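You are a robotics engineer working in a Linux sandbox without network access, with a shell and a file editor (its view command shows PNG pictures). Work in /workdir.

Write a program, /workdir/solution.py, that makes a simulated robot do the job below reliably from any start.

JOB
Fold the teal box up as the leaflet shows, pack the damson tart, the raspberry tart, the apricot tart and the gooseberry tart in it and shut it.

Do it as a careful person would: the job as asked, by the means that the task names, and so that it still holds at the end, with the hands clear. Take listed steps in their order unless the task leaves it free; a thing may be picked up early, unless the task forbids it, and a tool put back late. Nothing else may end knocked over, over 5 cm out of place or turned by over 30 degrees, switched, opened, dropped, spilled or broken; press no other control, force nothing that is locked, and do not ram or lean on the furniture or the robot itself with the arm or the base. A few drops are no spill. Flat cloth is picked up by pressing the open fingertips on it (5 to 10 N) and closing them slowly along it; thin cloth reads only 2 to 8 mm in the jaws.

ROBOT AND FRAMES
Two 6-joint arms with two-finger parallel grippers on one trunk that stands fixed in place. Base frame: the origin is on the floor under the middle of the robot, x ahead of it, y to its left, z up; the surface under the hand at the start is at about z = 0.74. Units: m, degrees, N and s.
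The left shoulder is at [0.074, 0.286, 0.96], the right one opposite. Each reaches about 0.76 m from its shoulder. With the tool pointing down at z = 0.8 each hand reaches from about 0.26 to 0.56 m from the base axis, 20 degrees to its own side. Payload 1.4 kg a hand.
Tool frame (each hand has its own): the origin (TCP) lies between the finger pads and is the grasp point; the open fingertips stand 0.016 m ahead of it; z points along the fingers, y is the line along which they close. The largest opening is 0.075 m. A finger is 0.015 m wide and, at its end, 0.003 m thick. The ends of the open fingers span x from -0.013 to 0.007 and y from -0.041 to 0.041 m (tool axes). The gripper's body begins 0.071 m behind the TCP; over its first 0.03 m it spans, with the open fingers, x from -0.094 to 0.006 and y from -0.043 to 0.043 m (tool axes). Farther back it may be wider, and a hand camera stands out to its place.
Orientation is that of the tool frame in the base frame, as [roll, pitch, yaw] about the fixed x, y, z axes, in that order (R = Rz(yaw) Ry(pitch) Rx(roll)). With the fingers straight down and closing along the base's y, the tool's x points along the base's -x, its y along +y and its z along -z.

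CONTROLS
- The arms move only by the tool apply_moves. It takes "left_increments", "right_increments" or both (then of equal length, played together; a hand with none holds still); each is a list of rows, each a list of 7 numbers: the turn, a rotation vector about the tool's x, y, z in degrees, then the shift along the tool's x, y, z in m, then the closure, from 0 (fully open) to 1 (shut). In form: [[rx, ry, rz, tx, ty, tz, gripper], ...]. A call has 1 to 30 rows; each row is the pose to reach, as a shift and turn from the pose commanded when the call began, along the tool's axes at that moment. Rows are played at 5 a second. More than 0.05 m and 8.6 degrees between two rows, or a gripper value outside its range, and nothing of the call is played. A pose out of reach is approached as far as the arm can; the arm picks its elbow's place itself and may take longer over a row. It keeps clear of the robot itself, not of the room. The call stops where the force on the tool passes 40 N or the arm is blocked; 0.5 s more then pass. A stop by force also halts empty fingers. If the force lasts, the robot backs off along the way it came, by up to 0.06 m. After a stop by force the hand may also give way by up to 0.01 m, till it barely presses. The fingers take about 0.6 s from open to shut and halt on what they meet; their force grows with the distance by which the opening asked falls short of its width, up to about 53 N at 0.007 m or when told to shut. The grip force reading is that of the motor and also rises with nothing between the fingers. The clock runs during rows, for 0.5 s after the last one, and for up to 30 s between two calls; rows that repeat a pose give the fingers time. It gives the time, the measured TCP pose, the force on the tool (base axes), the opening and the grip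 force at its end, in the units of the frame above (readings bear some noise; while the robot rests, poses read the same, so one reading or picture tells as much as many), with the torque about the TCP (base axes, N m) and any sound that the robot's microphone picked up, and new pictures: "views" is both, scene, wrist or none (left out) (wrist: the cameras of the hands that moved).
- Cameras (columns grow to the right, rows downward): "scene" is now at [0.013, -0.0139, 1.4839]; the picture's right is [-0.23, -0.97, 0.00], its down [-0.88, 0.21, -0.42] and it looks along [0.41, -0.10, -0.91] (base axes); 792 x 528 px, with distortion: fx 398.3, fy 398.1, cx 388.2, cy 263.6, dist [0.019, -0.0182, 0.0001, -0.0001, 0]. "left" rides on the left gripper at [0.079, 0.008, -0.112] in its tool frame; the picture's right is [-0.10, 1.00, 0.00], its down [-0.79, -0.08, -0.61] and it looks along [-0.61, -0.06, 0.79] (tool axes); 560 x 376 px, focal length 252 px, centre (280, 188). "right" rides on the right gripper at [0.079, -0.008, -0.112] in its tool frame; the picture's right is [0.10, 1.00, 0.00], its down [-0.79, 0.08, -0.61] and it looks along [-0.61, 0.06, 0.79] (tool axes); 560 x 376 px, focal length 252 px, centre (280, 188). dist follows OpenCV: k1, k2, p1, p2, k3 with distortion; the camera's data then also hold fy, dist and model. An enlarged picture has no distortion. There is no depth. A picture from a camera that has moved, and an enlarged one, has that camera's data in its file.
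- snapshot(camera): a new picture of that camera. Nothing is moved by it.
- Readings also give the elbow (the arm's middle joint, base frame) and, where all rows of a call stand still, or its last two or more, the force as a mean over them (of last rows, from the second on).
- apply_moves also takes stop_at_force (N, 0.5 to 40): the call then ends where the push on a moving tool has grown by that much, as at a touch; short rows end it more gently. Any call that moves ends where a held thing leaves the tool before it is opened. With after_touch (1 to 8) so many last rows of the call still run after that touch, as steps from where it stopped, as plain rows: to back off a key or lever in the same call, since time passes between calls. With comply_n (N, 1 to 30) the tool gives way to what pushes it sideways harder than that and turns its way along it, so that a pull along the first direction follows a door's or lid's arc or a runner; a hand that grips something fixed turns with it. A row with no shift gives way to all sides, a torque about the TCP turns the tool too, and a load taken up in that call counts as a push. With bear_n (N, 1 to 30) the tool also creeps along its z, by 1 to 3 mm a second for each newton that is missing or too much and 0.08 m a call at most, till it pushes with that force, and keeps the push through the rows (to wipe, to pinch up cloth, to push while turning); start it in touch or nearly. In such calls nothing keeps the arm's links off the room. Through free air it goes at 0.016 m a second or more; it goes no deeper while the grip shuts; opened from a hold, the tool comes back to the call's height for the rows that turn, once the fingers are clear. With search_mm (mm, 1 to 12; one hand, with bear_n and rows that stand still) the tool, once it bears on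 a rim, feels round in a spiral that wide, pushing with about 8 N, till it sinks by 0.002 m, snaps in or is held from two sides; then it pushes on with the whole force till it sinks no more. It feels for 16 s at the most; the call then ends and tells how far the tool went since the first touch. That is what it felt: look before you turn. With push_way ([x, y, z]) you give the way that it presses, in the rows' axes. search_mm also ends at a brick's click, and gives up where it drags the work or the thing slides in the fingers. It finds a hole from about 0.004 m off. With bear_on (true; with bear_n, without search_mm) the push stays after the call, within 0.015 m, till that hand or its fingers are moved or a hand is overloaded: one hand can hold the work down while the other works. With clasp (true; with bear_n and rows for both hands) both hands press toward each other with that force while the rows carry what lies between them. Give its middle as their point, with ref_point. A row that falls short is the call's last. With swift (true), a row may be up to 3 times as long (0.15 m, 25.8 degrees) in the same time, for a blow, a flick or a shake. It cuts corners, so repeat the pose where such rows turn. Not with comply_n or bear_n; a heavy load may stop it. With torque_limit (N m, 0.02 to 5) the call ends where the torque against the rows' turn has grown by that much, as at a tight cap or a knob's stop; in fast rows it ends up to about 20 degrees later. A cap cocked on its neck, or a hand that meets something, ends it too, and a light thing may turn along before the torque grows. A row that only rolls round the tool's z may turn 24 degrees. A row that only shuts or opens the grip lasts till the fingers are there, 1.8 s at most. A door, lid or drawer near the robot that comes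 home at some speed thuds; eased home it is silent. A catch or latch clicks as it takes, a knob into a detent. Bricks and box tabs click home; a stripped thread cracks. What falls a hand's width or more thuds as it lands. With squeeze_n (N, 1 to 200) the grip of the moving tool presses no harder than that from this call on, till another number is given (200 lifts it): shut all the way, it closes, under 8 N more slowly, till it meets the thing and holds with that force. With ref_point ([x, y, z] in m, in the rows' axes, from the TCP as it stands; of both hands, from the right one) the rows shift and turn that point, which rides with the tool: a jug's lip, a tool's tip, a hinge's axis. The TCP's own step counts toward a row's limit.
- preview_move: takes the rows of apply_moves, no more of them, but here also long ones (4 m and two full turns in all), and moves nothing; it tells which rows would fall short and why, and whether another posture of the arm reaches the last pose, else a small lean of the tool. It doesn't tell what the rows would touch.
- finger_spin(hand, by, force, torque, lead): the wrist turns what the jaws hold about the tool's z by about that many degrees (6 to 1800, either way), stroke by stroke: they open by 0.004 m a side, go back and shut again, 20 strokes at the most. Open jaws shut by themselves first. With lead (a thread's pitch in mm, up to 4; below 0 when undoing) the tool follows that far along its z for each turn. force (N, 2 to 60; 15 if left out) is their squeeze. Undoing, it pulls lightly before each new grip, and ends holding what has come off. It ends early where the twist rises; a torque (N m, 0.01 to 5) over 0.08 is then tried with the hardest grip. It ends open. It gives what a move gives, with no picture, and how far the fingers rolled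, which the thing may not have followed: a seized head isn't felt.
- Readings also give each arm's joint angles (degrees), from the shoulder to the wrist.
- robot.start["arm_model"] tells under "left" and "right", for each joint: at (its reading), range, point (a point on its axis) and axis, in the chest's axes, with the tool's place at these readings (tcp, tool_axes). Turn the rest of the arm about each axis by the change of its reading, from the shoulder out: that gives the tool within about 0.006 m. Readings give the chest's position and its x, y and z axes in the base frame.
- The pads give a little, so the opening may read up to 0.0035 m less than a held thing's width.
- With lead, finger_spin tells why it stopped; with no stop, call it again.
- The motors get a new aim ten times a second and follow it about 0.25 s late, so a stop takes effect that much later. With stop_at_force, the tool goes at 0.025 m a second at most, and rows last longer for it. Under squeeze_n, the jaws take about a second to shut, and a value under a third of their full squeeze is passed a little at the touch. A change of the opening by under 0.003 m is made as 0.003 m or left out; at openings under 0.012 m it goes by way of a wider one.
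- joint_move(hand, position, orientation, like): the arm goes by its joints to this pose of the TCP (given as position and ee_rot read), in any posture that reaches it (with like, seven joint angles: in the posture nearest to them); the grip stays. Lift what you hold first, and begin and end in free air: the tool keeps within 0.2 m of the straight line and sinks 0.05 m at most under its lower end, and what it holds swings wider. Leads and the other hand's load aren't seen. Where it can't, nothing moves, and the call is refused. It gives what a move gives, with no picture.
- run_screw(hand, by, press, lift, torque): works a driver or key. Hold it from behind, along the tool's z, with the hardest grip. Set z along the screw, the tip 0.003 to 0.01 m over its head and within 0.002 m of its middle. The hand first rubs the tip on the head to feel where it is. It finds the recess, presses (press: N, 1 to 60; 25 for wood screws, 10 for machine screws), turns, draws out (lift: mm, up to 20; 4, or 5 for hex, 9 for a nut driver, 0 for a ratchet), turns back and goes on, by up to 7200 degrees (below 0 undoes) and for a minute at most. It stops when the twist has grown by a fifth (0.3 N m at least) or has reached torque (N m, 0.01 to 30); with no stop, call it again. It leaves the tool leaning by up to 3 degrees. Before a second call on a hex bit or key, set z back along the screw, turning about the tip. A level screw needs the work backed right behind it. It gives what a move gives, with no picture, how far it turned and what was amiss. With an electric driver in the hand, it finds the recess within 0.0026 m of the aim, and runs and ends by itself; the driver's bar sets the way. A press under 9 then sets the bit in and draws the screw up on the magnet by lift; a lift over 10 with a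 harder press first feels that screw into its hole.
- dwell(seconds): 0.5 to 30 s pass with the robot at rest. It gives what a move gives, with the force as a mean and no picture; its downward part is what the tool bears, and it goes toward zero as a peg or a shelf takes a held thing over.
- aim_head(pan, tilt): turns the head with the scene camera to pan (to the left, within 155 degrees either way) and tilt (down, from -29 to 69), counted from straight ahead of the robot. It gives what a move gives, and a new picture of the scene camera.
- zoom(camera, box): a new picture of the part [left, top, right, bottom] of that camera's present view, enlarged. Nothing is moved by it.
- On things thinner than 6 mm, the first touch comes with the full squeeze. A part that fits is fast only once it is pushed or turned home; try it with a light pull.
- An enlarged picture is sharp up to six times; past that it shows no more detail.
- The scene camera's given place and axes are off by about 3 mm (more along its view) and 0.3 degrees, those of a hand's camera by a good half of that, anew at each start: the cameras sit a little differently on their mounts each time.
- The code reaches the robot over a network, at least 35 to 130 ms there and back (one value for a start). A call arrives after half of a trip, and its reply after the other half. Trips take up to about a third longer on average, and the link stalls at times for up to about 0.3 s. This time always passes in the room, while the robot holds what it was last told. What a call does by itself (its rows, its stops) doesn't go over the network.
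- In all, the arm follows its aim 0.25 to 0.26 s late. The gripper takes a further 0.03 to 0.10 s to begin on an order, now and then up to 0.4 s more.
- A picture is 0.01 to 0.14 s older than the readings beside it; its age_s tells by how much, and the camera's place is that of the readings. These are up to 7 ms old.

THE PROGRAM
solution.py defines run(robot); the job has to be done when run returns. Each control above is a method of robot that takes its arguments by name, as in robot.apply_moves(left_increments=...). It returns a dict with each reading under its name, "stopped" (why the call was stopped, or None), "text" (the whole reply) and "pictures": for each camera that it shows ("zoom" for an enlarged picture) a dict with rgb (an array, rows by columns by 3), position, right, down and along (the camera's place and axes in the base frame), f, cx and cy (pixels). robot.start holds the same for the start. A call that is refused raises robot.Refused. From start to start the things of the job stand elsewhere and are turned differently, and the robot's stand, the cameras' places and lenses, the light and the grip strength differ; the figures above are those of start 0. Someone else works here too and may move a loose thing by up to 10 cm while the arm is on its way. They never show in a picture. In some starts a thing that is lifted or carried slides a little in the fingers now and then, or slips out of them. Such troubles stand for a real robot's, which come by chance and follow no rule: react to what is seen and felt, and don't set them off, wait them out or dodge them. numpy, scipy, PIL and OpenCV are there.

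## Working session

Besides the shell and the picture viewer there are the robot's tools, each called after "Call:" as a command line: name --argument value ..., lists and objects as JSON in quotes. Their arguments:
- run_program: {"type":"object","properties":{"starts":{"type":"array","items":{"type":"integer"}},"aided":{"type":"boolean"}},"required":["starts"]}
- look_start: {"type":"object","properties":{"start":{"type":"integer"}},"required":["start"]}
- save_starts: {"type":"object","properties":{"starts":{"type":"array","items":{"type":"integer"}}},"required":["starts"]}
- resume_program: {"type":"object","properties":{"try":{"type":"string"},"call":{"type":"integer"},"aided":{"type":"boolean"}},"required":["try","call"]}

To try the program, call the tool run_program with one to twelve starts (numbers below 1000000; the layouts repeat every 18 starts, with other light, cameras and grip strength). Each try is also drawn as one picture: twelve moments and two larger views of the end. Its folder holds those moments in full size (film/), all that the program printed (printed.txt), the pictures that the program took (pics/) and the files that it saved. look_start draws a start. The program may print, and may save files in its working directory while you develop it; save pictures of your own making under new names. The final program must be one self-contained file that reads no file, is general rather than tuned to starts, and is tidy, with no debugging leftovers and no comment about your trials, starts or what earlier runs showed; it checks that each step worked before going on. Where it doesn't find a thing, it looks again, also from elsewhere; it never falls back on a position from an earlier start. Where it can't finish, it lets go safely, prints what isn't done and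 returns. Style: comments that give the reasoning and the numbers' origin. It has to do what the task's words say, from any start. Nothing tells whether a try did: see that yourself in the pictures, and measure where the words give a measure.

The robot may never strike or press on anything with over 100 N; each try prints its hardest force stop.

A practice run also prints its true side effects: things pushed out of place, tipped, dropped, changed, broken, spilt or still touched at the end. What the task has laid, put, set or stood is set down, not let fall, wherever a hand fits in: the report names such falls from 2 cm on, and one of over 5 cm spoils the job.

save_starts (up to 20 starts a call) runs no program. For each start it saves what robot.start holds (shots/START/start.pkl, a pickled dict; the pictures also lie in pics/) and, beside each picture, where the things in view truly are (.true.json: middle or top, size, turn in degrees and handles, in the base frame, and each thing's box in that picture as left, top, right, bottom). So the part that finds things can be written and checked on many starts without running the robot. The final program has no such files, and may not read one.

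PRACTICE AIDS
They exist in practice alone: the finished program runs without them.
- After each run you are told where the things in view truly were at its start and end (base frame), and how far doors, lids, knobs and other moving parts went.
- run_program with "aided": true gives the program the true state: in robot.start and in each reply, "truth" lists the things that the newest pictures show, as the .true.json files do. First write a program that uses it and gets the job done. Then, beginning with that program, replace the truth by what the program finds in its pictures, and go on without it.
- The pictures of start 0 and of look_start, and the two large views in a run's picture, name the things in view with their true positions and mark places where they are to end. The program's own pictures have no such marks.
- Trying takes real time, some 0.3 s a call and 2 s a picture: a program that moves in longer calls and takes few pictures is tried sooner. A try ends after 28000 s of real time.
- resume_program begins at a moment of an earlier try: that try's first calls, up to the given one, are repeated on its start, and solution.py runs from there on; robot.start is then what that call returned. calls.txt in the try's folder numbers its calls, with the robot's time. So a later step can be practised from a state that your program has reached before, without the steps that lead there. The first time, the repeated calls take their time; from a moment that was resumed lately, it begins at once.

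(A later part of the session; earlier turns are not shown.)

```bash
cd /workdir && cat model.py && cat dev.py && diff keep/final3/paths.py paths.py; diff keep/final3/steps.py steps.py; cat tools/build.sh tools/final.sh
```

```text
# ---------------------------------------------------------------- the box

# The blank's outline, measured in enlarged pictures. Its frame lies on the table under the middle of
# the base: x to the right side, y to the lid. The card is 3 mm thick and folds about its middle.
CARD = 3.0
SIDE_CREASE, SIDE_EDGE = 81.5, 129.4
EAR_CREASE, END_CREASE = 83.2, 86.6
TOP_CREASE, INNER_CREASE, INNER_EDGE = 134.8, 141.4, 186.8
LID_CREASE, FLAP_CREASE, FLAP_EDGE = 135.0, 298.0, 337.0
WING_CREASE, WING_EDGE = 76.8, 117.0
WALL = SIDE_EDGE - SIDE_CREASE
KEPT = 0.58  # a crease that is held for some seconds keeps this share of the farthest that it was bent


def both_halves(half):
    return half + [(-x, y) for x, y in half[::-1]]


def make_panels():
    """name: (the panel that it hangs on, a point of the crease, its axis, the outline anticlockwise)"""
    panels = {"base": (None, None, None, both_halves([(SIDE_CREASE, -END_CREASE), (SIDE_CREASE, END_CREASE)]))}
    panels["front"] = ("base", (0, -END_CREASE), (-1, 0),
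                       both_halves([(83, -TOP_CREASE), (83, -92), (SIDE_CREASE, -END_CREASE)]))
    panels["top"] = ("front", (0, -TOP_CREASE), (-1, 0), both_halves([(79, -INNER_CREASE), (79, -TOP_CREASE)]))
    panels["inner"] = ("top", (0, -INNER_CREASE), (-1, 0), both_halves(
        [(26.5, -INNER_EDGE), (28.5, -189.8), (61, -189.8), (63, -INNER_EDGE), (76, -INNER_EDGE), (79, -INNER_CREASE)]))
    panels["back"] = ("base", (0, END_CREASE), (1, 0), both_halves([(SIDE_CREASE, END_CREASE), (SIDE_CREASE, LID_CREASE)]))
    panels["lid"] = ("back", (0, LID_CREASE), (1, 0), both_halves([(77.7, LID_CREASE), (77.7, FLAP_CREASE)]))
    panels["flap"] = ("lid", (0, FLAP_CREASE), (1, 0), both_halves([(72.1, FLAP_CREASE), (60.6, FLAP_EDGE)]))
    for tag, s in (("R", 1), ("L", -1)):
        def sided(outline):
            return [(s * x, y) for x, y in outline[::s]]

        panels["side" + tag] = ("base", (s * SIDE_CREASE, 0), (0, -s), sided(
            [(SIDE_CREASE, -EAR_CREASE), (SIDE_EDGE, -EAR_CREASE), (SIDE_EDGE, EAR_CREASE), (SIDE_CREASE, EAR_CREASE)]))
        panels["fear" + tag] = ("side" + tag, (0, -EAR_CREASE), (-1, 0), sided(
            [(84.1, -142.7), (117.5, -142.7), (127.5, -122.7), (127.5, -EAR_CREASE), (84.1, -EAR_CREASE)]))
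        panels["bear" + tag] = ("side" + tag, (0, EAR_CREASE), (1, 0), sided(
            [(84.1, EAR_CREASE), (127.5, EAR_CREASE), (127.5, 118.7), (117.5, 138.7), (84.1, 138.7)]))
        panels["wing" + tag] = ("lid", (s * WING_CREASE, 0), (0, -s), sided(
            [(WING_CREASE, 140.4), (85, 142.1), (92.8, 146.8), (101.2, 156.1), (109.5, 168.8), (WING_EDGE, 185),
             (WING_EDGE, 275.4), (WING_CREASE, 290.4)]))
    return panels


PANELS = make_panels()


def panel_frame(name, angles):
    """The way from the flat blank (z = 0 in the card's middle) to the box's frame, for one panel."""
    parent, point, axis, _ = PANELS[name]
    if parent is None:
        return Frame((0, 0, CARD / 2))
    R, crease = turn(vec(*axis, 0) * angles.get(name, 0.0)), vec(*point, 0)
    return panel_frame(parent, angles) * Frame(crease - R @ crease, R)


def panel_frames(angles):
    return {name: panel_frame(name, angles) for name in PANELS}


def crease_frame(name, along=0.0):
    """A frame on a panel's crease, in the flat blank's axes: x away from the panel, y the crease's axis."""
    _, point, axis, _ = PANELS[name]
    y = vec(*axis, 0)
    return Frame(vec(*point, 0) + along * np.abs(y), np.stack([np.cross(y, EZ), y, EZ], 1))


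def reach_of(name):
    """How far a panel's outer edge is from its crease."""
    return -crease_frame(name).local([(x, y, 0) for x, y in PANELS[name][3]])[:, 0].min()


def spread(outline, spacing=7.0):
    """Points along a panel's outline and all over it."""
    corners = np.array(outline, float)
    edges = [a + t * (b - a) for a, b in zip(corners, np.roll(corners, -1, 0))
             for t in np.arange(0, 1, spacing / 1.5 / np.linalg.norm(b - a))]
    low, high = corners.min(0), corners.max(0)
    inside = [(x, y) for x in np.arange(low[0] + 5, high[0], 2 * spacing) for y in np.arange(low[1] + 5, high[1], 2 * spacing)
              if cv2.pointPolygonTest(corners.astype(np.float32), (x, y), False) > 0]
    return np.array([(x, y, 0) for x, y in edges + inside])


SPREAD = {name: spread(panel[3]) for name, panel in PANELS.items()}


def hangs_on(name, other):
    return name is not None and (name == other or hangs_on(PANELS[name][0], other))


def family(name):
    """A panel and all that hangs on it."""
    return [other for other in PANELS if hangs_on(other, name)]


def card_points(angles, without=()):
    """Points all over the box in its own frame, without some panels."""
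    return np.vstack([frame(SPREAD[name]) for name, frame in panel_frames(angles).items() if name not in without])


def rocked(angle, about=END_CREASE):
    """The box's pose, in its own frame, with the front tipped up: about the back wall's crease, or a line beyond."""
    pivot = Frame((0, about, CARD / 2))
    return pivot * Frame(R=turn(-angle * EX)) * pivot.inverse()


TART_WIDTH, TART_HEIGHT, BOARD = 52.0, 18.0, 12.0
TART_SKIN = np.array([(r * cos(a), r * sin(a), z) for r, z in ((26, 18), (26, 8), (13, 18)) for a in range(0, 360, 20)])
# These leave 18 mm between the tarts, and 12 mm to the lid's wings and flap.
SPOTS = [vec(x, y, CARD) for x in (-35, 35) for y in (-35, 35)]


# ---------------------------------------------------------------- practice only
import pickle, sys, time, traceback
np.set_printoptions(precision=1, suppress=True, linewidth=200)
NAMES = {'left side':'sideL','right side':'sideR','left front ear':'fearL','right front ear':'fearR','left back ear':'bearL','right back ear':'bearR',
         'front wall':'front','wall top':'top','inner wall':'inner','back wall':'back','lid':'lid','lid flap':'flap','left lid wing':'wingL','right lid wing':'wingR'}
MID = {'base':(0,0,0),'sideL':(-105.6,0,0),'sideR':(105.6,0,0),'fearL':(-106,-112.7,0),'fearR':(106,-112.7,0),'bearL':(-106,110.7,0),'bearR':(106,110.7,0),
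       'front':(0,-110.7,0),'top':(0,-138.1,0),'back':(0,110.8,0),'lid':(0,216.5,0),'flap':(0,317.5,0)}
class Spy:
    """counts the calls and keeps the newest truth"""
    def __init__(self, robot): self.robot, self.calls, self.truth, self.pics = robot, 0, robot.start.get('truth', []), 0; self.start, self.Refused = robot.start, robot.Refused
    def resume(self, calls):
        self.calls = calls; self.start = dict(self.dwell(seconds=.5)); self.start['pictures'] = {h: {'rgb': np.zeros((376, 560, 3))} for h in ('left', 'right')}; return self
    def __getattr__(self, name):
        def call(**k):
            self.calls += 1
            r = getattr(self.robot, name)(**k)
            if r.get('truth'): self.truth = r['truth']
            if name == 'zoom': self.pics += 1; self.zoomed = [self.pics, r['pictures']['zoom']['f'], r['pictures']['zoom']['cx']]
            if r.get('stopped'): say('   STOP #%d %s' % (self.calls, r['stopped'].split(';')[0].split('(the read')[0].replace('stopped in ', '').replace('the force on the tool passed its limit at', 'force')[:50]) + ' o%.1f/%.1f g%.1f/%.1f' % (r['left_opening'] * 1000, r['right_opening'] * 1000, r['left_gripper_force'], r['right_gripper_force']))
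            if 'thud' in r['text'].lower() or 'crack' in r['text'].lower(): say('   SOUND ' + r['text'][-200:])
            return r
        return call
LINES = []
def say(*a): print(*a); LINES.append(' '.join(map(str, a)))
TRUE = dict.fromkeys(PANELS, 0.0)
def truth(job):
    things = job.rig.robot.truth
    T = {t['name'][9:]: t for t in things if t['name'].startswith('teal box')}
    for k, n in NAMES.items():
        TRUE[n] = T[k]['now'] if k in T else job.angles[n]
    tarts = {t['name'].split()[0]: vec(*t['centre']) * 1000 - 9 * EZ for t in things if t['name'].endswith('tart')}
    F = panel_frames(TRUE); A, B = [], []
    for k, n in list(NAMES.items()) + [('', 'base')]:
        if k in T and n in MID: A.append(F[n](MID[n])[:2]); B.append(np.array(T[k]['centre'][:2]) * 1000)
    if len(A) < 3: return None, TRUE, tarts
    A, B = np.array(A), np.array(B); a, b = A - A.mean(0), B - B.mean(0)
    yaw = atan2((a[:,0]*b[:,1]-a[:,1]*b[:,0]).sum(), (a*b).sum()); c = B.mean(0) - turn(yaw*EZ)[:2,:2] @ A.mean(0)
    return level(*c, 740, yaw), TRUE, tarts
SCORE = [0]
_sight_box = sight_box
def sight_box(*a):
    r = _sight_box(*a); SCORE.append(r[0])
    return r
_find_tart, LOW = find_tart, {}
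def find_tart(view, name, middle, reach, cell, table):
    r = _find_tart(view, name, middle, reach, cell, table)
    if cell < 1 and 0.3 < r[1] < min(0.5, LOW.get(name, 1) - 0.03): LOW[name] = r[1]; say('  weak %s %.2f' % (name, r[1]))
    return r
VERBOSE = [0]; STATES = {}
def save(job):
    state = dict(zoom=job.rig.robot.zoomed, job={k: v for k, v in vars(job).items() if k in ('box', 'angles', 'guesses', 'table', 'boards', 'signs', 'tarts', 'things') or type(v) in (int, float, bool, np.bool_)},
        arms=[{k: getattr(a, k) for k in ('error', 'mount', 'calibrated', 'parked')} for a in (job.left, job.right)], head=job.head.error, clicks=job.rig.clicks)
    def plain(v):
        if isinstance(v, Frame): return ('F', v.p.round(3).tolist(), rotvec(v.R).round(5).tolist())
        if isinstance(v, np.ndarray): return ('A', v.round(3).tolist())
        if isinstance(v, dict): return {k: plain(x) for k, x in v.items() if k != 'things'}
        if isinstance(v, list): return [plain(x) for x in v]
        return v.item() if isinstance(v, np.generic) else v
    STATES[job.rig.robot.calls] = plain(state); pickle.dump(STATES, open('states.pkl', 'wb'))
def restore(job, S):
    def rich(v):
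        if isinstance(v, tuple) and v[0] == 'F': return Frame(v[1], turn(v[2]))
        if isinstance(v, tuple) and v[0] == 'A': return np.array(v[1])
        if isinstance(v, dict): return {k: rich(x) for k, x in v.items()}
        return [rich(x) for x in v] if isinstance(v, list) else v
    S = rich(S); vars(job).update(S['job']); job.head.error = S['head']; job.rig.clicks = S['clicks']; job.take_stock(); job.table = job.table or [vec(243,-470,740),vec(760,740,740)]
    for arm, a in zip((job.left, job.right), S['arms']):
        vars(arm).update(a); arm.correct(arm.error[:11]); arm.take(job.rig.reply); arm.settle(); arm.way.opening = 0 if arm.opening < 2 else arm.opening; job.rig.sync(arm)
def watch(job):
    look, move, choose, arrange, shift = job.look, job.rig.move, job.choose, job.arrange, job.shift
    shown = dict(job.angles)
    def looked():
        del SCORE[:]; look(); box, T, tarts = truth(job); save(job)
        s = '#%d s%.0f%s (%.0f %.0f %.0f)' % (job.rig.robot.calls, 100 * max(SCORE), '!' * ((len(SCORE) - 1) // 3), *job.box.p[:2], job.box.yaw)
        for k, v in job.angles.items():
            if (abs(v - shown[k]) > 3.5 and not (k != 'front' and v == LOCKED.get(k))) or (box and abs(v - T[k]) > 4 and k not in ('top', 'inner')): s += ' %s=%.0f' % (k, v) + ('(%.0f)' % T[k] if box and abs(T[k] - v) > 2 else ''); shown[k] = v
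        for k in FILLINGS:
            if job.angles['lid'] > 80: pass
            elif k not in job.tarts: s += ' no-' + k
            elif k in tarts and np.abs(job.tarts[k] - tarts[k]).max() > 11: s += ' %s off %s' % (k, job.tarts[k] - tarts[k])
            elif job.is_packed(k) and k not in shown: s += ' %s at %s' % (k, job.box.local(job.tarts[k])[:2]); shown[k] = 1
        if len(job.boards) != 1 or len(job.signs) != 1: s += ' boards %d signs %d' % (len(job.boards), len(job.signs))
        say(s + (' clicks %d' % job.rig.clicks if job.rig.clicks != shown.get('c', 0) else '')); shown['c'] = job.rig.clicks
    def arranged(*a, **k):
        t = time.time(); plans = arrange(*a, **k); say('  %s %s' % (sys._getframe(1).f_code.co_name, ' '.join('%s%.0f' % (p.arm.name[0], p.merit) for p in plans))); return plans
    def shifted(goal, paths, slide): say('  %s>(%.0f %.0f %.0f)' % ('-~'[paths is dragging], *goal.p[:2], goal.yaw)); r = shift(goal, paths, slide); r or say('NO'); return r
    def traced(arm, ways, *a, **k):
        stop = move(arm, ways, *a, **k)
        f = sys._getframe(1)
        while f.f_code.co_name in ('jaws', 'reach'): f = f.f_back
        if VERBOSE[0] and job.box and f.f_code.co_name != 'travel':
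            w = arm.way; at = job.box.local(arm.tool(w.at)); e = at - job.box.local(w.tool(w.at)); old = dict(TRUE); T = truth(job)[1]
            print('    %s:%s at' % (f.f_code.co_name, arm.name[0]), at, 'e', e, 'F', (arm.force @ job.box.R).round(), 'o%.1f g%.0f' % (arm.opening, arm.grip),
                  ' '.join('%s=%.0f' % (k, v) for k, v in T.items() if abs(v - old[k]) > 1), 'CLICK' if 'click' in job.rig.reply['text'].lower() else '')
        return stop
    job.look, job.rig.move, job.arrange, job.shift = looked, traced, arranged, shifted
def run(robot):
    job = Job(Spy(robot).resume(CALL) if STATE else Spy(robot)); watch(job); t = time.time()
    try:
        if STATE: restore(job, STATE)
        main(job)
    except Exception: say(traceback.format_exc()[-700:] if sys.exc_info()[0] is not Failed else 'FAILED %s' % sys.exc_info()[1])
    print('END calls %d real %.0fs' % (job.rig.robot.calls, time.time() - t))
TAIL = 2
def do(job, first=0, last=99):
    for what, done, *act in job.steps()[first:last]:
        if not done(): say('==', act[1] if len(act) > 1 and isinstance(act[1], str) else what)
        job.until(what, done, *act)
def probe(job, arm, tag=''):
    """the true fingertips, from the hand's camera"""
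    job.rig.wait(.5); view = View(job.rig.zoom(arm.name, (0, 0), (560, 376)), arm.tool * arm.mount)
    view.teal[hand_shadow(view, arm.mount, arm.opening)] = np.nan
    seen = fit_box(view, job.box, job.angles, (12, 8, 5, 3, 2, 1.5, 1.5), vec(30, 30, 15, 4, 4, 4))[0]
    f = lambda box, tool: '%s %s' % tuple(box.local(tool(fingertip(s, arm.opening))) for s in (1, -1))
    print('  probe', tag, 'cam', f(seen, arm.tool), 'read', f(job.box, arm.tool), 'plan', f(job.box, arm.way.tool), 'o%.1f' % arm.opening, border_score(view, seen, job.angles))
def snap(job, lo=(-90,-110,0), hi=(90,110,130)):
    job.head.view(job.box(np.array(list(itertools.product(*zip(lo, hi))), float)), 5)
    print('      ', ' '.join('%s=%.0f' % (NAMES[t['name'][9:]], t['now']) for t in job.rig.robot.truth if 'now' in t and NAMES[t['name'][9:]] in family('back')))
255c255
<     tipped = rocked(6.5 if angles["front"] + angles["top"] + angles["inner"] < 35 else 0, FLAP_EDGE)
---
>     tipped = rocked(0 if angles["front"] > 25 else 6.5, FLAP_EDGE)
275a276,277
>     curl = angles["top"] + angles["inner"]
> 
286c288
<         elif angles["top"] + angles["inner"] > 45:  # a wall that has sprung back is stood up by the outer finger
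---
>         elif curl > 45 and angles["front"] > 25:  # a wall that has sprung back is stood up by the outer finger
290,292c292,297
<             hover, down = (-205, 48, 40, 0), [(-200, 18, 40, 0), (-164, 16, 40, 0)]
<             roll = [(-164, 50, 40, 0, 0, -1), (-148, 70, 40, 0, 1, -1), (-120, 76, 40, 0, 2), (-90, 80, 35, 45, 3),
<                     (-70, 79, 35, 45, 4, 2)] + wipe
---
>             if curl > 30:  # an upper crease has given way before the lowest one, so the finger has to get under the wall itself
>                 under, lift = (-124, 14, 40, 0, 2), [(-119, 26, 40, 0, 2, -3), (-111, 36, 40, 0, 3, -2), (-98, 44, 40, 0, 4, -1)]
>             else:
>                 under, lift = (-164, 16, 40, 0), [(-162, 42, 40, 0, 0, -1), (-146, 56, 40, 0, 1.5, -1), (-122, 62, 40, 0, 2.5, -1)]
>             hover, down = (-205, 48, 40, 0), [(-200, 18, 40, 0), under]
>             roll = lift + [(-90, 80, 35, 45, 3), (-70, 79, 35, 45, 4, 2)] + wipe
477,478c477,478
<         Told a force, the jaws overshoot on pastry, so they are told ever smaller widths instead: the pads bear from
<         about 49 mm on. They make no step under 3 mm, so they come to each width from a wider one.
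---
>         Told a force, or a width far under the tart's, the jaws now and then overshoot and crush it. The pads bear from
>         about 50.5 mm on, with 0.5 N a mm. The jaws make no step under 3 mm, so they come to each width from a wider one.
481c481
<         for width in np.arange(49.4, 45.5, -0.7):
---
>         for width in (48.4, 47.2, 46):
483c483
<             if sum(self.grip_readings(arm, 4)) / 4 > 0.85:
---
>             if sum(self.grip_readings(arm, 6)) / 6 > 0.7:
# usage: build.sh [RUN CALL]
cd /workdir && python3 - "$@" <<'P'
import sys,glob,pickle
t='\nSTATE = None\n'
if len(sys.argv)>2:
    S=pickle.load(open(glob.glob('runs/%s%s'%(sys.argv[1],'' if 'start' in sys.argv[1] else '*'))[0]+'/states.pkl','rb')); t='\nSTATE = %r\nCALL = %s\n'%(S[int(sys.argv[2])],sys.argv[2])
s=''.join(open(f).read() for f in 'core.py model.py sight.py paths.py steps.py dev.py exp.py'.split())+t
open('solution.py','w').write(s); exec(s)
P
cd /workdir && cat core.py model.py sight.py paths.py steps.py main.py > solution.py && python3 -c "import solution" && wc -l solution.py && md5sum solution.py
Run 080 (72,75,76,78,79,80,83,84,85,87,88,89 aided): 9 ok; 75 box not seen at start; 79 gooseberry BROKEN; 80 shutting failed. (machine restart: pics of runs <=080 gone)
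```

```bash
cd /workdir && cat core.py; ls runs | tail -8; cat runs/135*/printed.txt | head -60; cat runs/134*/printed.txt | head -60
```

```text
"""Fold the teal box as its leaflet shows, pack the four tarts in it and shut it.

The box is modelled as panels on creases, and that model is fitted to the head's pictures after every
act: it tells where the box lies and whether the act worked. Each arm first learns its own errors from
its camera's views of the flat blank. The hands' paths are laid out in the box's frame, several for each
act; the one with the most room is taken, and the box is slid to a better place where none has enough.
"""

import contextlib
import functools
import itertools
import re

import cv2
import numpy as np
from scipy.optimize import least_squares
from scipy.spatial import cKDTree
from scipy.spatial.distance import cdist
from scipy.spatial.transform import Rotation

# Lengths are in mm, angles in degrees and forces in N, except at the robot's interface.
EX, EY, EZ = np.eye(3)
TABLE = 740.0


class Failed(Exception):
    """A step that could not be brought off."""


def vec(*v):
    return np.array(v, float)


def unit(v):
    return np.asarray(v, float) / np.linalg.norm(v)


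def cross(a, b):
    return vec(a[1] * b[2] - a[2] * b[1], a[2] * b[0] - a[0] * b[2], a[0] * b[1] - a[1] * b[0])


def sin(a):
    return np.sin(a * (np.pi / 180))


def cos(a):
    return np.cos(a * (np.pi / 180))


def atan2(y, x):
    return np.degrees(np.arctan2(y, x))


def turn(rotvec):
    return cv2.Rodrigues(np.radians(np.asarray(rotvec, float)))[0]


def rotvec(R):
    return np.degrees(Rotation.from_matrix(R).as_rotvec())


def axes(z, x):
    """The orientation whose z is as given and whose x is as near to the given one as can be."""
    z = unit(z)
    x = unit(np.asarray(x, float) - z * np.dot(x, z))
    return np.stack([x, cross(z, x), z], 1)


class Frame:
    """A place and an orientation."""

    def __init__(self, p=(0, 0, 0), R=np.eye(3)):
        self.p, self.R = np.array(p, float), R

    def __call__(self, points):
        return np.asarray(points, float) @ self.R.T + self.p

    def __mul__(self, other):
        return Frame(self(other.p), self.R @ other.R)

    def __add__(self, shift):
        return Frame(self.p + shift, self.R)

    def local(self, points):
        return (np.asarray(points, float) - self.p) @ self.R

    def inverse(self):
        return Frame(-self.p @ self.R, self.R.T)

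    def toward(self, other, t):
        return Frame(self.p + t * (other.p - self.p), self.R @ turn(t * rotvec(self.R.T @ other.R)))

    @property
    def yaw(self):
        return atan2(self.R[1, 0], self.R[0, 0])


def level(x, y, z, yaw):
    return Frame((x, y, z), turn(yaw * EZ))


def placed(point, R, tool_point):
    """The tool's pose that has orientation R and one of its points at a given place."""
    return Frame(np.asarray(point, float) - R @ np.asarray(tool_point, float), R)


# ---------------------------------------------------------------- arms

# Link lengths and joint ranges follow from robot.start["arm_model"]. The joints are base yaw,
# shoulder, elbow, wrist pitch, wrist yaw and roll.
UPPER_ARM, FOREARM, ELBOW_BEND, WRIST_LINK = 264.0, 252.3, 13.76, 74.0
WRIST_TO_TCP = vec(44.0, 0, 166.3)
JOINT_LOW, JOINT_HIGH = vec(-148, -88, 2, -88, 2, -118), vec(173, 118, 175, 88, 178, 118)
# N mm a radian, from how far each joint gives under a known push, the links' own flex included.
JOINT_STIFFNESS = vec(160, 250, 250, 21.5, 11.7, 10.8) * 1000
FULL_OPENING = 75.0
TIP = vec(0, 0, 17.5)  # the fingers touch 1.5 mm ahead of where they are seen to end


def fingertip(side, opening):
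    """The middle of one finger's end, on the pad's side, in tool axes."""
    return TIP + EY * side * opening / 2


def lowest_corner(pitch):
    """Where the shut fingers touch a level face, with the hand leaning to its camera's side by pitch."""
    return TIP + 5 * np.sign(pitch) * EX


def forward(side, q):
    """The tool's pose at joint angles q, with a point on each joint's axis and that axis."""
    out = vec(cos(-side * q[0]), sin(-side * q[0]), 0)
    across = cross(EZ, out)

    def rising(angle):
        return cos(angle) * out + sin(angle) * EZ

    foot = vec(60, 300 * side, 960)
    shoulder = foot + 20 * out
    elbow = shoulder + UPPER_ARM * rising(90 - q[1])
    pitch = elbow + FOREARM * rising(90 - q[1] - q[2] + ELBOW_BEND)
    link = rising(90 - q[1] - q[2] - q[3])
    wrist = pitch + WRIST_LINK * link
    z = link * cos(q[4] - 90) + across * side * sin(q[4] - 90)
    x = rising(-q[1] - q[2] - q[3])
    x = x * cos(q[5]) - side * cross(z, x) * sin(q[5])
    R = np.stack([x, cross(z, x), z], 1)
    return (Frame(wrist + R @ WRIST_TO_TCP, R), np.array([foot, shoulder, elbow, pitch, wrist, wrist]),
            np.array([-side * EZ, across, across, across, side * cross(link, across), -side * z]))


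def inverse(side, tool):
    """The joint angles (elbow up) for a pose or a stack of poses; nan where the arm is too short or too long."""
    wrist = tool.p - tool.R @ WRIST_TO_TCP - vec(60, 300 * side, 960)
    yaw = atan2(wrist[..., 1], wrist[..., 0])

    def out(v):
        return cos(yaw) * v[..., 0] + sin(yaw) * v[..., 1]

    x, y, z = (tool.R[..., i] for i in range(3))
    dip = atan2(-z[..., 2], out(z))
    r, h = out(wrist) - WRIST_LINK * cos(dip) - 20, wrist[..., 2] + WRIST_LINK * sin(dip)
    span = np.hypot(r, h)
    span = np.where((span > 50) & (span < UPPER_ARM + FOREARM + 3), np.minimum(span, UPPER_ARM + FOREARM - 0.01), np.nan)
    upper = atan2(h, r) + np.degrees(np.arccos((UPPER_ARM ** 2 + span ** 2 - FOREARM ** 2) / (2 * UPPER_ARM * span)))
    fore = atan2(h - UPPER_ARM * sin(upper), r - UPPER_ARM * cos(upper))
    aside = np.degrees(np.arcsin(np.clip(cos(yaw) * z[..., 1] - sin(yaw) * z[..., 0], -1, 1)))
    roll = atan2(sin(dip) * out(y) + cos(dip) * y[..., 2], -sin(dip) * out(x) - cos(dip) * x[..., 2])
    return np.stack([-side * yaw, 90 - upper, upper - fore + ELBOW_BEND, dip + fore - ELBOW_BEND,
                     90 + side * aside, -side * roll], -1)


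def hand_gap(points, opening):
    """How far points, in tool axes, are from the hand; below zero within it."""
    x, y, z = points[:, 0], np.abs(points[:, 1]), points[:, 2]
    thick = np.interp(z, (-50, -12, 16), (23, 6.8, 2.2))
    flare = np.interp(z, (-54, -42, -26, 16), (-97, -60, -42, -5.5))
    finger = np.max([z - 16, -58 - z, x - 6, 0.73 * (flare - x), opening / 2 - y, y - opening / 2 - thick], 0)
    body = np.max([z + 56, -210 - z, x - 8, -97 - x, y - 45], 0)
    camera = np.max([z + 103, -140 - z, x - 104, -x, y - 22], 0)
    return np.minimum(np.minimum(finger, body), camera)


def hand_outline(opening):
    """The hand's corners in tool axes, apart from the fingers' ends."""
    fingers = [(x, s * (opening / 2 + thick), z) for s in (1, -1)
               for x, z, thick in ((6, -12, 7), (-30, -12, 7), (6, -50, 23), (-60, -42, 20))]
    body = [(x, s * 45, z) for s in (1, -1) for x, z in ((8, -58), (-97, -54), (8, -200), (-97, -200))]
    camera = [(104, s * 22, z) for s in (1, -1) for z in (-103, -137)]
    return np.array(fingers + body + camera, float)


def hand_skin():
    grid = np.mgrid[-95:104:16.5, -42:43:14, -205:17:17].reshape(3, -1).T
    gap = hand_gap(grid, 0)
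    return grid[(gap < 2) & (gap > -14)]


HAND_SKIN, FOREARM_RADIUS = hand_skin(), 40.0


def forearm(side, q):
    """Points along the middle of the forearm and the wrist."""
    joints = forward(side, q)[1]
    return np.vstack([np.linspace(joints[2], joints[3], 7), joints[4]])


def body_gap(points):
    """How far points are from the room that the robot keeps free round its stand and its shoulders."""
    x, y, z = points[:, 0], np.abs(points[:, 1]), points[:, 2]
    return min(np.max([x - 172, y - 440, z - 878], 0).min(), np.max([x - 128, y - 345, z - 985], 0).min())


class Way:
    """A point of a path: the tool's true pose, the opening, the force that a point of the tool exerts, and
    where the box has been taken by then."""

    def __init__(self, tool, opening=None, force=(0, 0, 0), at=TIP, box=Frame()):
        self.tool, self.opening, self.box = tool, opening, box
        self.force, self.at = np.array(force, float), np.array(at, float)

    def on(self, box):
        """From the box's frame to the robot's."""
        return Way(box * self.tool, self.opening, box.R @ self.force, self.at, box * self.box)

    def toward(self, other, t):
        return Way(self.tool.toward(other.tool, t), self.opening + t * (other.opening - self.opening),
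                   self.force + t * (other.force - self.force), self.at + t * (other.at - self.at))


def thinned(ways):
    """A path without the points that all but repeat the one before."""
    kept = ways[-1:]
    for way in ways[-2::-1]:
        change = way.tool.inverse() * kept[0].tool
        if np.linalg.norm(change.p) > 8 or np.linalg.norm(rotvec(change.R)) > 2:
            kept.insert(0, way)
    return kept


# What the readings don't show. The links bend by so many degrees for each metre of the hand's lever about
# a joint, and the tool sits a little off. The rest has to be learnt each time: the offsets of the six joints,
# and the shift and the lean of the arm's foot. All are from the hands' cameras' places over the blank.
SAG, TOOL_SHIFT = vec(0, 1.5, 0, 7.3, 8.2, 4), vec(1.3, 0, 0.5)
USUAL_ERROR = vec(0, 0, 0, 0, 0, 0, 0, 0, 0, 0, -0.9)
ERROR_SPREAD = vec(1, 1, 1, 4, 3, 3, 15, 5, 4, 0.3, 0.3)


def torques(side, q, point, force):
    """What a force at a point of the tool takes from each joint."""
    tool, points, directions = forward(side, q)
    return (directions * np.cross(tool(point) - points, force)).sum(1)


def sag(side, q):
    return SAG * torques(side, q, (-30, 0, -110), -EZ) / 1000


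def bounded(turns):
    """The foot's error shows only as far as 11 degrees of the joints make it: less near a straight elbow or a square wrist."""
    return turns / np.maximum(np.linalg.norm(turns, axis=-1, keepdims=True) / 11.3, 1)


class Arm:
    """One arm: what its readings truly mean, and what it has been told last."""

    def __init__(self, name, reply):
        self.name, self.side = name, 1 if name == "left" else -1
        self.mount, self.calibrated, self.parked = None, False, False
        self.correct(USUAL_ERROR)
        self.take(reply)
        self.way = Way(self.tool, self.opening)
        self.settle()

    def correct(self, error):
        foot, lean = vec(60, 300 * self.side, 960), turn((*error[9:11], 0))
        self.error, self.foot = error, Frame(foot + error[6:9] - lean @ foot, lean)

    def take(self, reply):
        turned = Rotation.from_euler("xyz", reply[self.name + "_ee_rot"], degrees=True).as_matrix()
        self.read = Frame(vec(*reply[self.name + "_position"]) * 1000, turned)
        self.q = np.delete(vec(*reply[self.name + "_joint angles"]), 2)
        fine = inverse(self.side, self.read)  # the pose is given more finely than the angles
        if np.abs(fine - self.q).max() < 3:
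            self.q = fine
        self.tool = self.true(self.q)
        self.bulk = self.tool(HAND_SKIN), forearm(self.side, self.q + self.error[:6])
        self.opening = reply[self.name + "_opening"] * 1000
        self.grip = reply[self.name + "_gripper_force"]
        self.force = vec(*reply[self.name + "_force"])

    def settle(self):
        """Go on from where the arm stands, as the robot does after a stop."""
        self.told, self.way = self.read, Way(self.tool, self.way.opening)

    def pose(self, angles):
        """The tool's pose at some angles of the joints, with the foot's error."""
        return self.foot * forward(self.side, angles)[0] * Frame(TOOL_SHIFT)

    def joints(self, tool):
        """The reverse of that."""
        return inverse(self.side, self.foot.inverse() * (tool + tool.R @ -TOOL_SHIFT))

    def bulk_at(self, tool):
        """Points on the hand, and along the middle of the forearm."""
        return tool(HAND_SKIN), forearm(self.side, self.joints(tool))

    def unread(self, q):
        """All the errors, as what the joints have beyond the angles that are read."""
        tool, points, directions = forward(self.side, q)
        slopes = np.c_[np.radians(np.cross(directions, tool.p - points)), directions].T
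        turns = np.linalg.lstsq(slopes, (*self.foot(tool.p) - tool.p, *self.error[9:11], 0), rcond=None)[0]
        return self.error[:6] + sag(self.side, q + self.error[:6]) + bounded(turns)

    def true(self, q):
        """The tool's pose at the angles that are read."""
        return forward(self.side, q + self.unread(q))[0] * Frame(TOOL_SHIFT)

    def aim(self, way):
        """The true angles at a way, and how far beyond them to aim for its force: the joints are springs."""
        angles = inverse(self.side, way.tool + way.tool.R @ -TOOL_SHIFT)
        return angles, way.force.any() and np.degrees(torques(self.side, angles, way.at, way.force) / JOINT_STIFFNESS)

    def order(self, way):
        """The pose to tell the robot."""
        q = angles = sum(self.aim(way))
        if np.isnan(angles).any():
            raise Failed("a pose is out of the %s arm's reach" % self.name)
        for _ in range(6):
            q = angles - self.unread(q)
        return forward(self.side, q)[0]

    def margin(self, way):
        """The room, in degrees, to a joint's stop or to the straight elbow."""
        angles, beyond = self.aim(way)
        q = angles + beyond - bounded(angles - self.joints(way.tool)) - self.error[:6]
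        room = np.minimum(np.minimum(q - JOINT_LOW, JOINT_HIGH - q).min(-1), (q[..., 2] - ELBOW_BEND - 12) / 2)
        return np.where(np.isnan(room), -90.0, room)

    def rows(self, ways, step):
        """The path cut into rows of at most step mm; a repeated way is a row that stands still."""
        rows, last = [], self.way
        for way in ways:
            way = Way(way.tool, last.opening if way.opening is None else way.opening, way.force, way.at)
            a, b = self.order(last), self.order(way)
            # Three mm count as a degree; the robot takes 8.6 degrees a row at the most.
            count = max(np.linalg.norm(b.p - a.p) / step, np.linalg.norm(rotvec(a.R.T @ b.R)) / min(7, step / 3), 1)
            count = int(np.ceil(count - 1e-6))
            rows += [last.toward(way, (i + 1) / count) for i in range(count)]
            last = way
        return rows

    def tell(self, ways):
        """One row for each way, as the robot takes them."""
        start, rows = self.told.inverse(), []
        for self.way, self.told in [(way, self.order(way)) for way in ways]:
            change, closure = start * self.told, np.clip(1 - self.way.opening / FULL_OPENING, 0, 1)
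            rows.append([float(v) for v in (*rotvec(change.R), *change.p / 1000, closure)])
        return {self.name + "_increments": rows}


class Rig:
    """The robot, moved along paths of true poses."""

    def __init__(self, robot):
        self.robot, self.reply = robot, robot.start
        self.left, self.right = Arm("left", robot.start), Arm("right", robot.start)
        self.clicks, self.tried = 0, []

    def take(self, reply):
        self.reply = reply
        self.left.take(reply)
        self.right.take(reply)
        self.clicks += reply["text"].lower().count("click")

    def move(self, arm, ways, step=25, holding=False, **options):
        """Play a path at step mm a row (a fifth of a second). Tells why it stopped, if it met something."""
        rows = arm.rows(ways, step)
        while rows:
            self.take(self.robot.apply_moves(**arm.tell(rows[:30]), views="none", **options))
            stop, played = self.reply["stopped"], 30
            if stop:
                played = int(row[1]) if (row := re.search(r"row (\d+)", stop)) else 1
                arm.way = rows[:played][-1]
                arm.settle()
                if "left the tool" not in stop:
                    return stop
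                if holding:  # else it was only card that sprang off the fingers, and the path goes on
                    raise Failed("the %s hand lost its hold" % arm.name)
            rows = rows[played:]
        return None

    def together(self, left, right):
        """Play two paths at once, a way of each to a row."""
        self.take(self.robot.apply_moves(**self.left.tell(left), **self.right.tell(right), views="none"))
        if self.reply["stopped"]:
            self.left.settle()
            self.right.settle()
            raise Failed("the hands met something")

    def sync(self, arm):
        """Rows count from the pose that the robot was told last; only a move by the joints names it outright."""
        told = arm.order(arm.way)
        angles = Rotation.from_matrix(told.R).as_euler("xyz", degrees=True)
        self.take(self.robot.joint_move(hand=arm.name, position=(told.p / 1000).tolist(), orientation=angles.tolist(),
                                        like=np.insert(arm.q, 2, 0).tolist()))
        arm.told = told

    def zoom(self, camera, low, high):
        return self.robot.zoom(camera=camera, box=[int(round(v)) for v in (*low, *high)])["pictures"]["zoom"]

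    def wait(self, seconds):
        self.take(self.robot.dwell(seconds=seconds))

    def jaws(self, arm, opening, rows=3, **options):
        way = Way(arm.way.tool, opening, arm.way.force, arm.way.at)
        return self.move(arm, [way] * rows, **options)

    def clearance(self, arm, tool, opening, points, other=None):
        """The room between an arm at a pose and the table, the robot itself, some points and the other arm's bulk."""
        skin, limb = other or (self.right if arm is self.left else self.left).bulk
        mine = forearm(arm.side, arm.joints(tool))
        corners = tool(hand_outline(opening))
        room = min(corners[:, 2].min() - TABLE, body_gap(corners), body_gap(mine) - FOREARM_RADIUS + 10)
        for things, radius in ((points, 0), (skin, 12), (limb, FOREARM_RADIUS)):
            if len(things):
                room = min(room, hand_gap(tool.local(things), opening).min() - radius,
                           cdist(mine, things).min() - radius - FOREARM_RADIUS)
        return room

    def travel(self, arm, tool, opening, points):
        """Up, across by the joints and down to a pose, just so high that the table and the points are missed."""
        def raised(pose, height):
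            """Straight up as far as the wrist allows, and the rest with the shoulder."""
            for rise in np.arange(height, -1, -10):
                if rise < 10 or arm.margin(Way(pose + rise * EZ)) > 2:
                    q = arm.joints(pose + rise * EZ)
                    return [arm.joints(pose), q, q - vec(0, (height - rise) / 5, 0, 0, 0, 0)]

        def line(a, b):
            count = int(np.abs((b - a) * vec(1.5, 1.5, 1.5, 1, 1, 1)).max() / 4) + 1
            return [arm.pose(a + t * (b - a)) for t in np.arange(1, count + 1) / count]

        def room(poses, openings):
            return min(self.clearance(arm, pose, wide, points) for pose in poses for wide in openings)

        start, before = arm.way.tool, arm.way.opening
        if np.isnan(arm.joints(start) + arm.joints(tool)).any():
            raise Failed("a pose is out of the %s arm's reach" % arm.name)
        paths = []
        for height in (40, 70, 100, 140, 180, 230, 280, 340):
            up, down = (raised(pose, max(TABLE + height - pose(TIP)[2], 0)) for pose in (start, tool))
            rising, across = line(*up[:2]) + line(*up[1:]), line(up[2], down[2])
            sinking = line(down[2], down[1]) + line(down[1], down[0])
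            # The ends may be as close to things as they have to be; between them the hand keeps 20 mm off.
            spare = min(room(rising, [before]) - min(room([start], [before]) - 2, 8),
                        room(sinking, [opening]) - min(room([tool], [opening]) - 2, 8),
                        room(across, [FULL_OPENING]) - 20, min(pose(TIP)[2] for pose in across) - TABLE - 35)
            paths.append((spare, [Way(pose, before) for pose in rising] + [Way(pose, opening) for pose in across + sinking]))
            if spare >= 0:
                break
        spare, ways = max(paths, key=lambda path: path[0])
        if spare < -12:
            raise Failed("the %s arm finds no free way" % arm.name)
        if self.move(arm, thinned(ways), step=40):
            raise Failed("the %s arm met something on its way" % arm.name)
        astray = arm.told.inverse() * arm.read
        if np.linalg.norm(astray.p) > 8 or np.linalg.norm(rotvec(astray.R)) > 3:
            self.sync(arm)
128_start141
129_start141
130_start141
131_start148
132_start148
133_start148
134_start148
135_start148
#431 s97 (364 245 2) sideR=78 fearR=84 sideL=78 fearL=73
  roll_front l8 r4
   [-168.   13.] [-4. -3.] o0 1 0 0 72 84 c 0
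   [-170.   34.] [-8. -8.] o0 12 14 12 73 84 c 0
   [-152.   50.] [-6. -6.] o0 14 36 14 73 84 c 0
   [-123.   61.] [-1. -1.] o0 11 80 12 74 84 c 0
   [-88.  83.] [2. 3.] o45 9 80 9 74 84 c 0
   [-69.  78.] [ 1. -1.] o45 9 103 9 74 84 c 0
   [-56.  64.] [-1. -5.] o45 6 127 9 84 84 c 0
   [-46.  45.] [ 0. -5.] o45 3 137 9 88 88 c 0
   [-53.  30.] [-4. -8.] o42 0 136 7 88 87 c 0
   [-59.  21.] [-4. -6.] o35 -0 148 8 93 92 c 0
   [-66.  15.] [-3. -3.] o27 -0 158 8 103 100 c 0
   [-66.  13.] [-3.  8.] o27 -0 158 9 104 101 c 0
   [-73.  15.] [ 1. 10.] o20 -2 157 10 100 99 c 0
   [-83.   9.] [-1.  2.] o1 -1 94 -0 90 87 c 0
   [-47.  98.] [-1. -2.] o75 -0 81 -1 88 87 c 0
#489 s88 (364 247 3) front=12 top=35 inner=35
  roll_front l8 r4
   [-119.   18.] [5. 4.] o0 0 81 -1 88 87 c 0
   [-119.   24.] [-0. -2.] o0 32 82 -1 88 87 c 0
   [-109.   35.] [ 2. -1.] o0 49 82 -1 88 87 c 0
   [-100.   40.] [-2. -4.] o0 63 82 -1 89 87 c 0
   [-84.  84.] [6. 4.] o45 37 86 -0 88 87 c 0
   [-64.  82.] [6. 3.] o45 44 103 1 88 87 c 0
   [-48.  75.] [7. 6.] o45 59 108 -0 96 113 c 0
   [-41.  60.] [ 5. 10.] o45 59 108 -0 100 113 c 0
   [-46.  47.] [3. 8.] o42 53 110 -0 88 106 c 0
   [-70.  22.] [-15.  -6.] o36 11 138 3 93 92 c 0
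   [-76.  17.] [-13.  -2.] o26 6 151 4 98 97 c 0
   [-72.  11.] [-9.  6.] o26 -0 158 6 101 100 c 0
   [-79.  14.] [-5.  9.] o17 -0 159 3 100 98 c 0
   [-77.  15.] [5. 7.] o0 4 157 11 114 108 c 0
   [-46.  99.] [-0. -1.] o75 9 155 23 119 87 c 0
#547 s92 (366 251 4) front=7 top=40 inner=40 sideR=69 fearR=88
END calls 547 real 295s
#431 s97 (364 245 2) sideR=78 fearR=84 sideL=78 fearL=73
  roll_front l8 r4
   [-169.   13.] [-5. -3.] o0 1 0 0 72 84 c 0
   [-165.   32.] [-5. -6.] o0 13 17 13 73 84 c 0
   [-151.   46.] [-5. -4.] o0 14 36 14 73 84 c 0
   [-128.   55.] [-1. -1.] o0 12 74 12 74 84 c 0
   [-92.  72.] [12. 10.] o0 -0 40 -1 74 84 c 0
   [-82.  87.] [8. 7.] o45 -0 40 -1 74 84 c 0
   [-63.  81.] [7. 2.] o45 -0 40 -1 74 84 c 0
   [-52.  64.] [ 3. -5.] o45 -0 40 -1 74 84 c 0
   [-43.  43.] [ 3. -7.] o45 -0 40 -1 74 84 c 0
   [-50.  29.] [-1. -9.] o42 -0 40 -1 74 84 c 0
   [-58.  20.] [-3. -7.] o35 0 40 -1 73 84 c 0
   [-67.  15.] [-4. -3.] o26 0 40 -1 75 84 c 0
   [-63.   8.] [0. 3.] o26 0 40 -1 76 84 c 0
   [-73.   7.] [1. 2.] o16 0 40 -1 77 84 c 0
   [-82.   9.] [0. 2.] o0 0 40 -1 81 84 c 0
   [-46.  98.] [-0. -2.] o75 -0 40 -1 76 84 c 0
#491 s97 (364 246 2) top=22 inner=19
  roll_front l8 r4
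   [-165.   15.] [-1. -1.] o1 0 43 1 76 84 c 0
   [-158.   39.] [2. 1.] o1 7 50 2 76 84 c 0
   [-144.   51.] [2. 1.] o1 10 66 5 76 84 c 0
   [-119.   65.] [8. 9.] o1 -0 41 -0 76 84 c 0
   [-92.  72.] [12. 10.] o1 -0 41 -0 76 84 c 0
   [-82.  85.] [8. 5.] o45 -0 41 -0 76 84 c 0
   [-63.  81.] [7. 2.] o45 -0 41 -0 76 84 c 0
   [-53.  64.] [ 2. -5.] o45 -0 41 -0 76 84 c 0
   [-43.  43.] [ 3. -7.] o45 -0 41 -0 76 84 c 0
   [-50.  29.] [-1. -9.] o42 -0 41 -0 76 84 c 0
   [-58.  21.] [-3. -7.] o35 -0 41 -0 76 84 c 0
   [-66.  16.] [-3. -3.] o26 0 41 -0 78 84 c 0
   [-63.   9.] [-0.  4.] o26 -0 41 -0 78 84 c 0
   [-73.   8.] [1. 3.] o16 -0 41 -0 79 84 c 0
   [-83.  10.] [-1.  3.] o0 -0 41 -0 82 84 c 0
   [-46.  97.] [-0. -3.] o75 -0 41 -0 74 84 c 0
#551 s96 (364 247 2)
END calls 551 real 289s
                                                                                                                                                                                                                                                                                                                                                                                                                                                                                                                                                                                                                                                                                                                                                                                                                                                                                                                                                                                                                                                                                                                                                                                                                                                                                                                                                                                                                                                                                                                                                                                                                                                                   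                                                                                                                                                                                                                                                                                                                                                                                                                                                                                                                                                                                                                                                                                                                                                                                                                                                                                                                                                                                                                                                                                                                                                                                                                                                                                                                                                                                                                                                     #551 s96 (364 247 2)
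```

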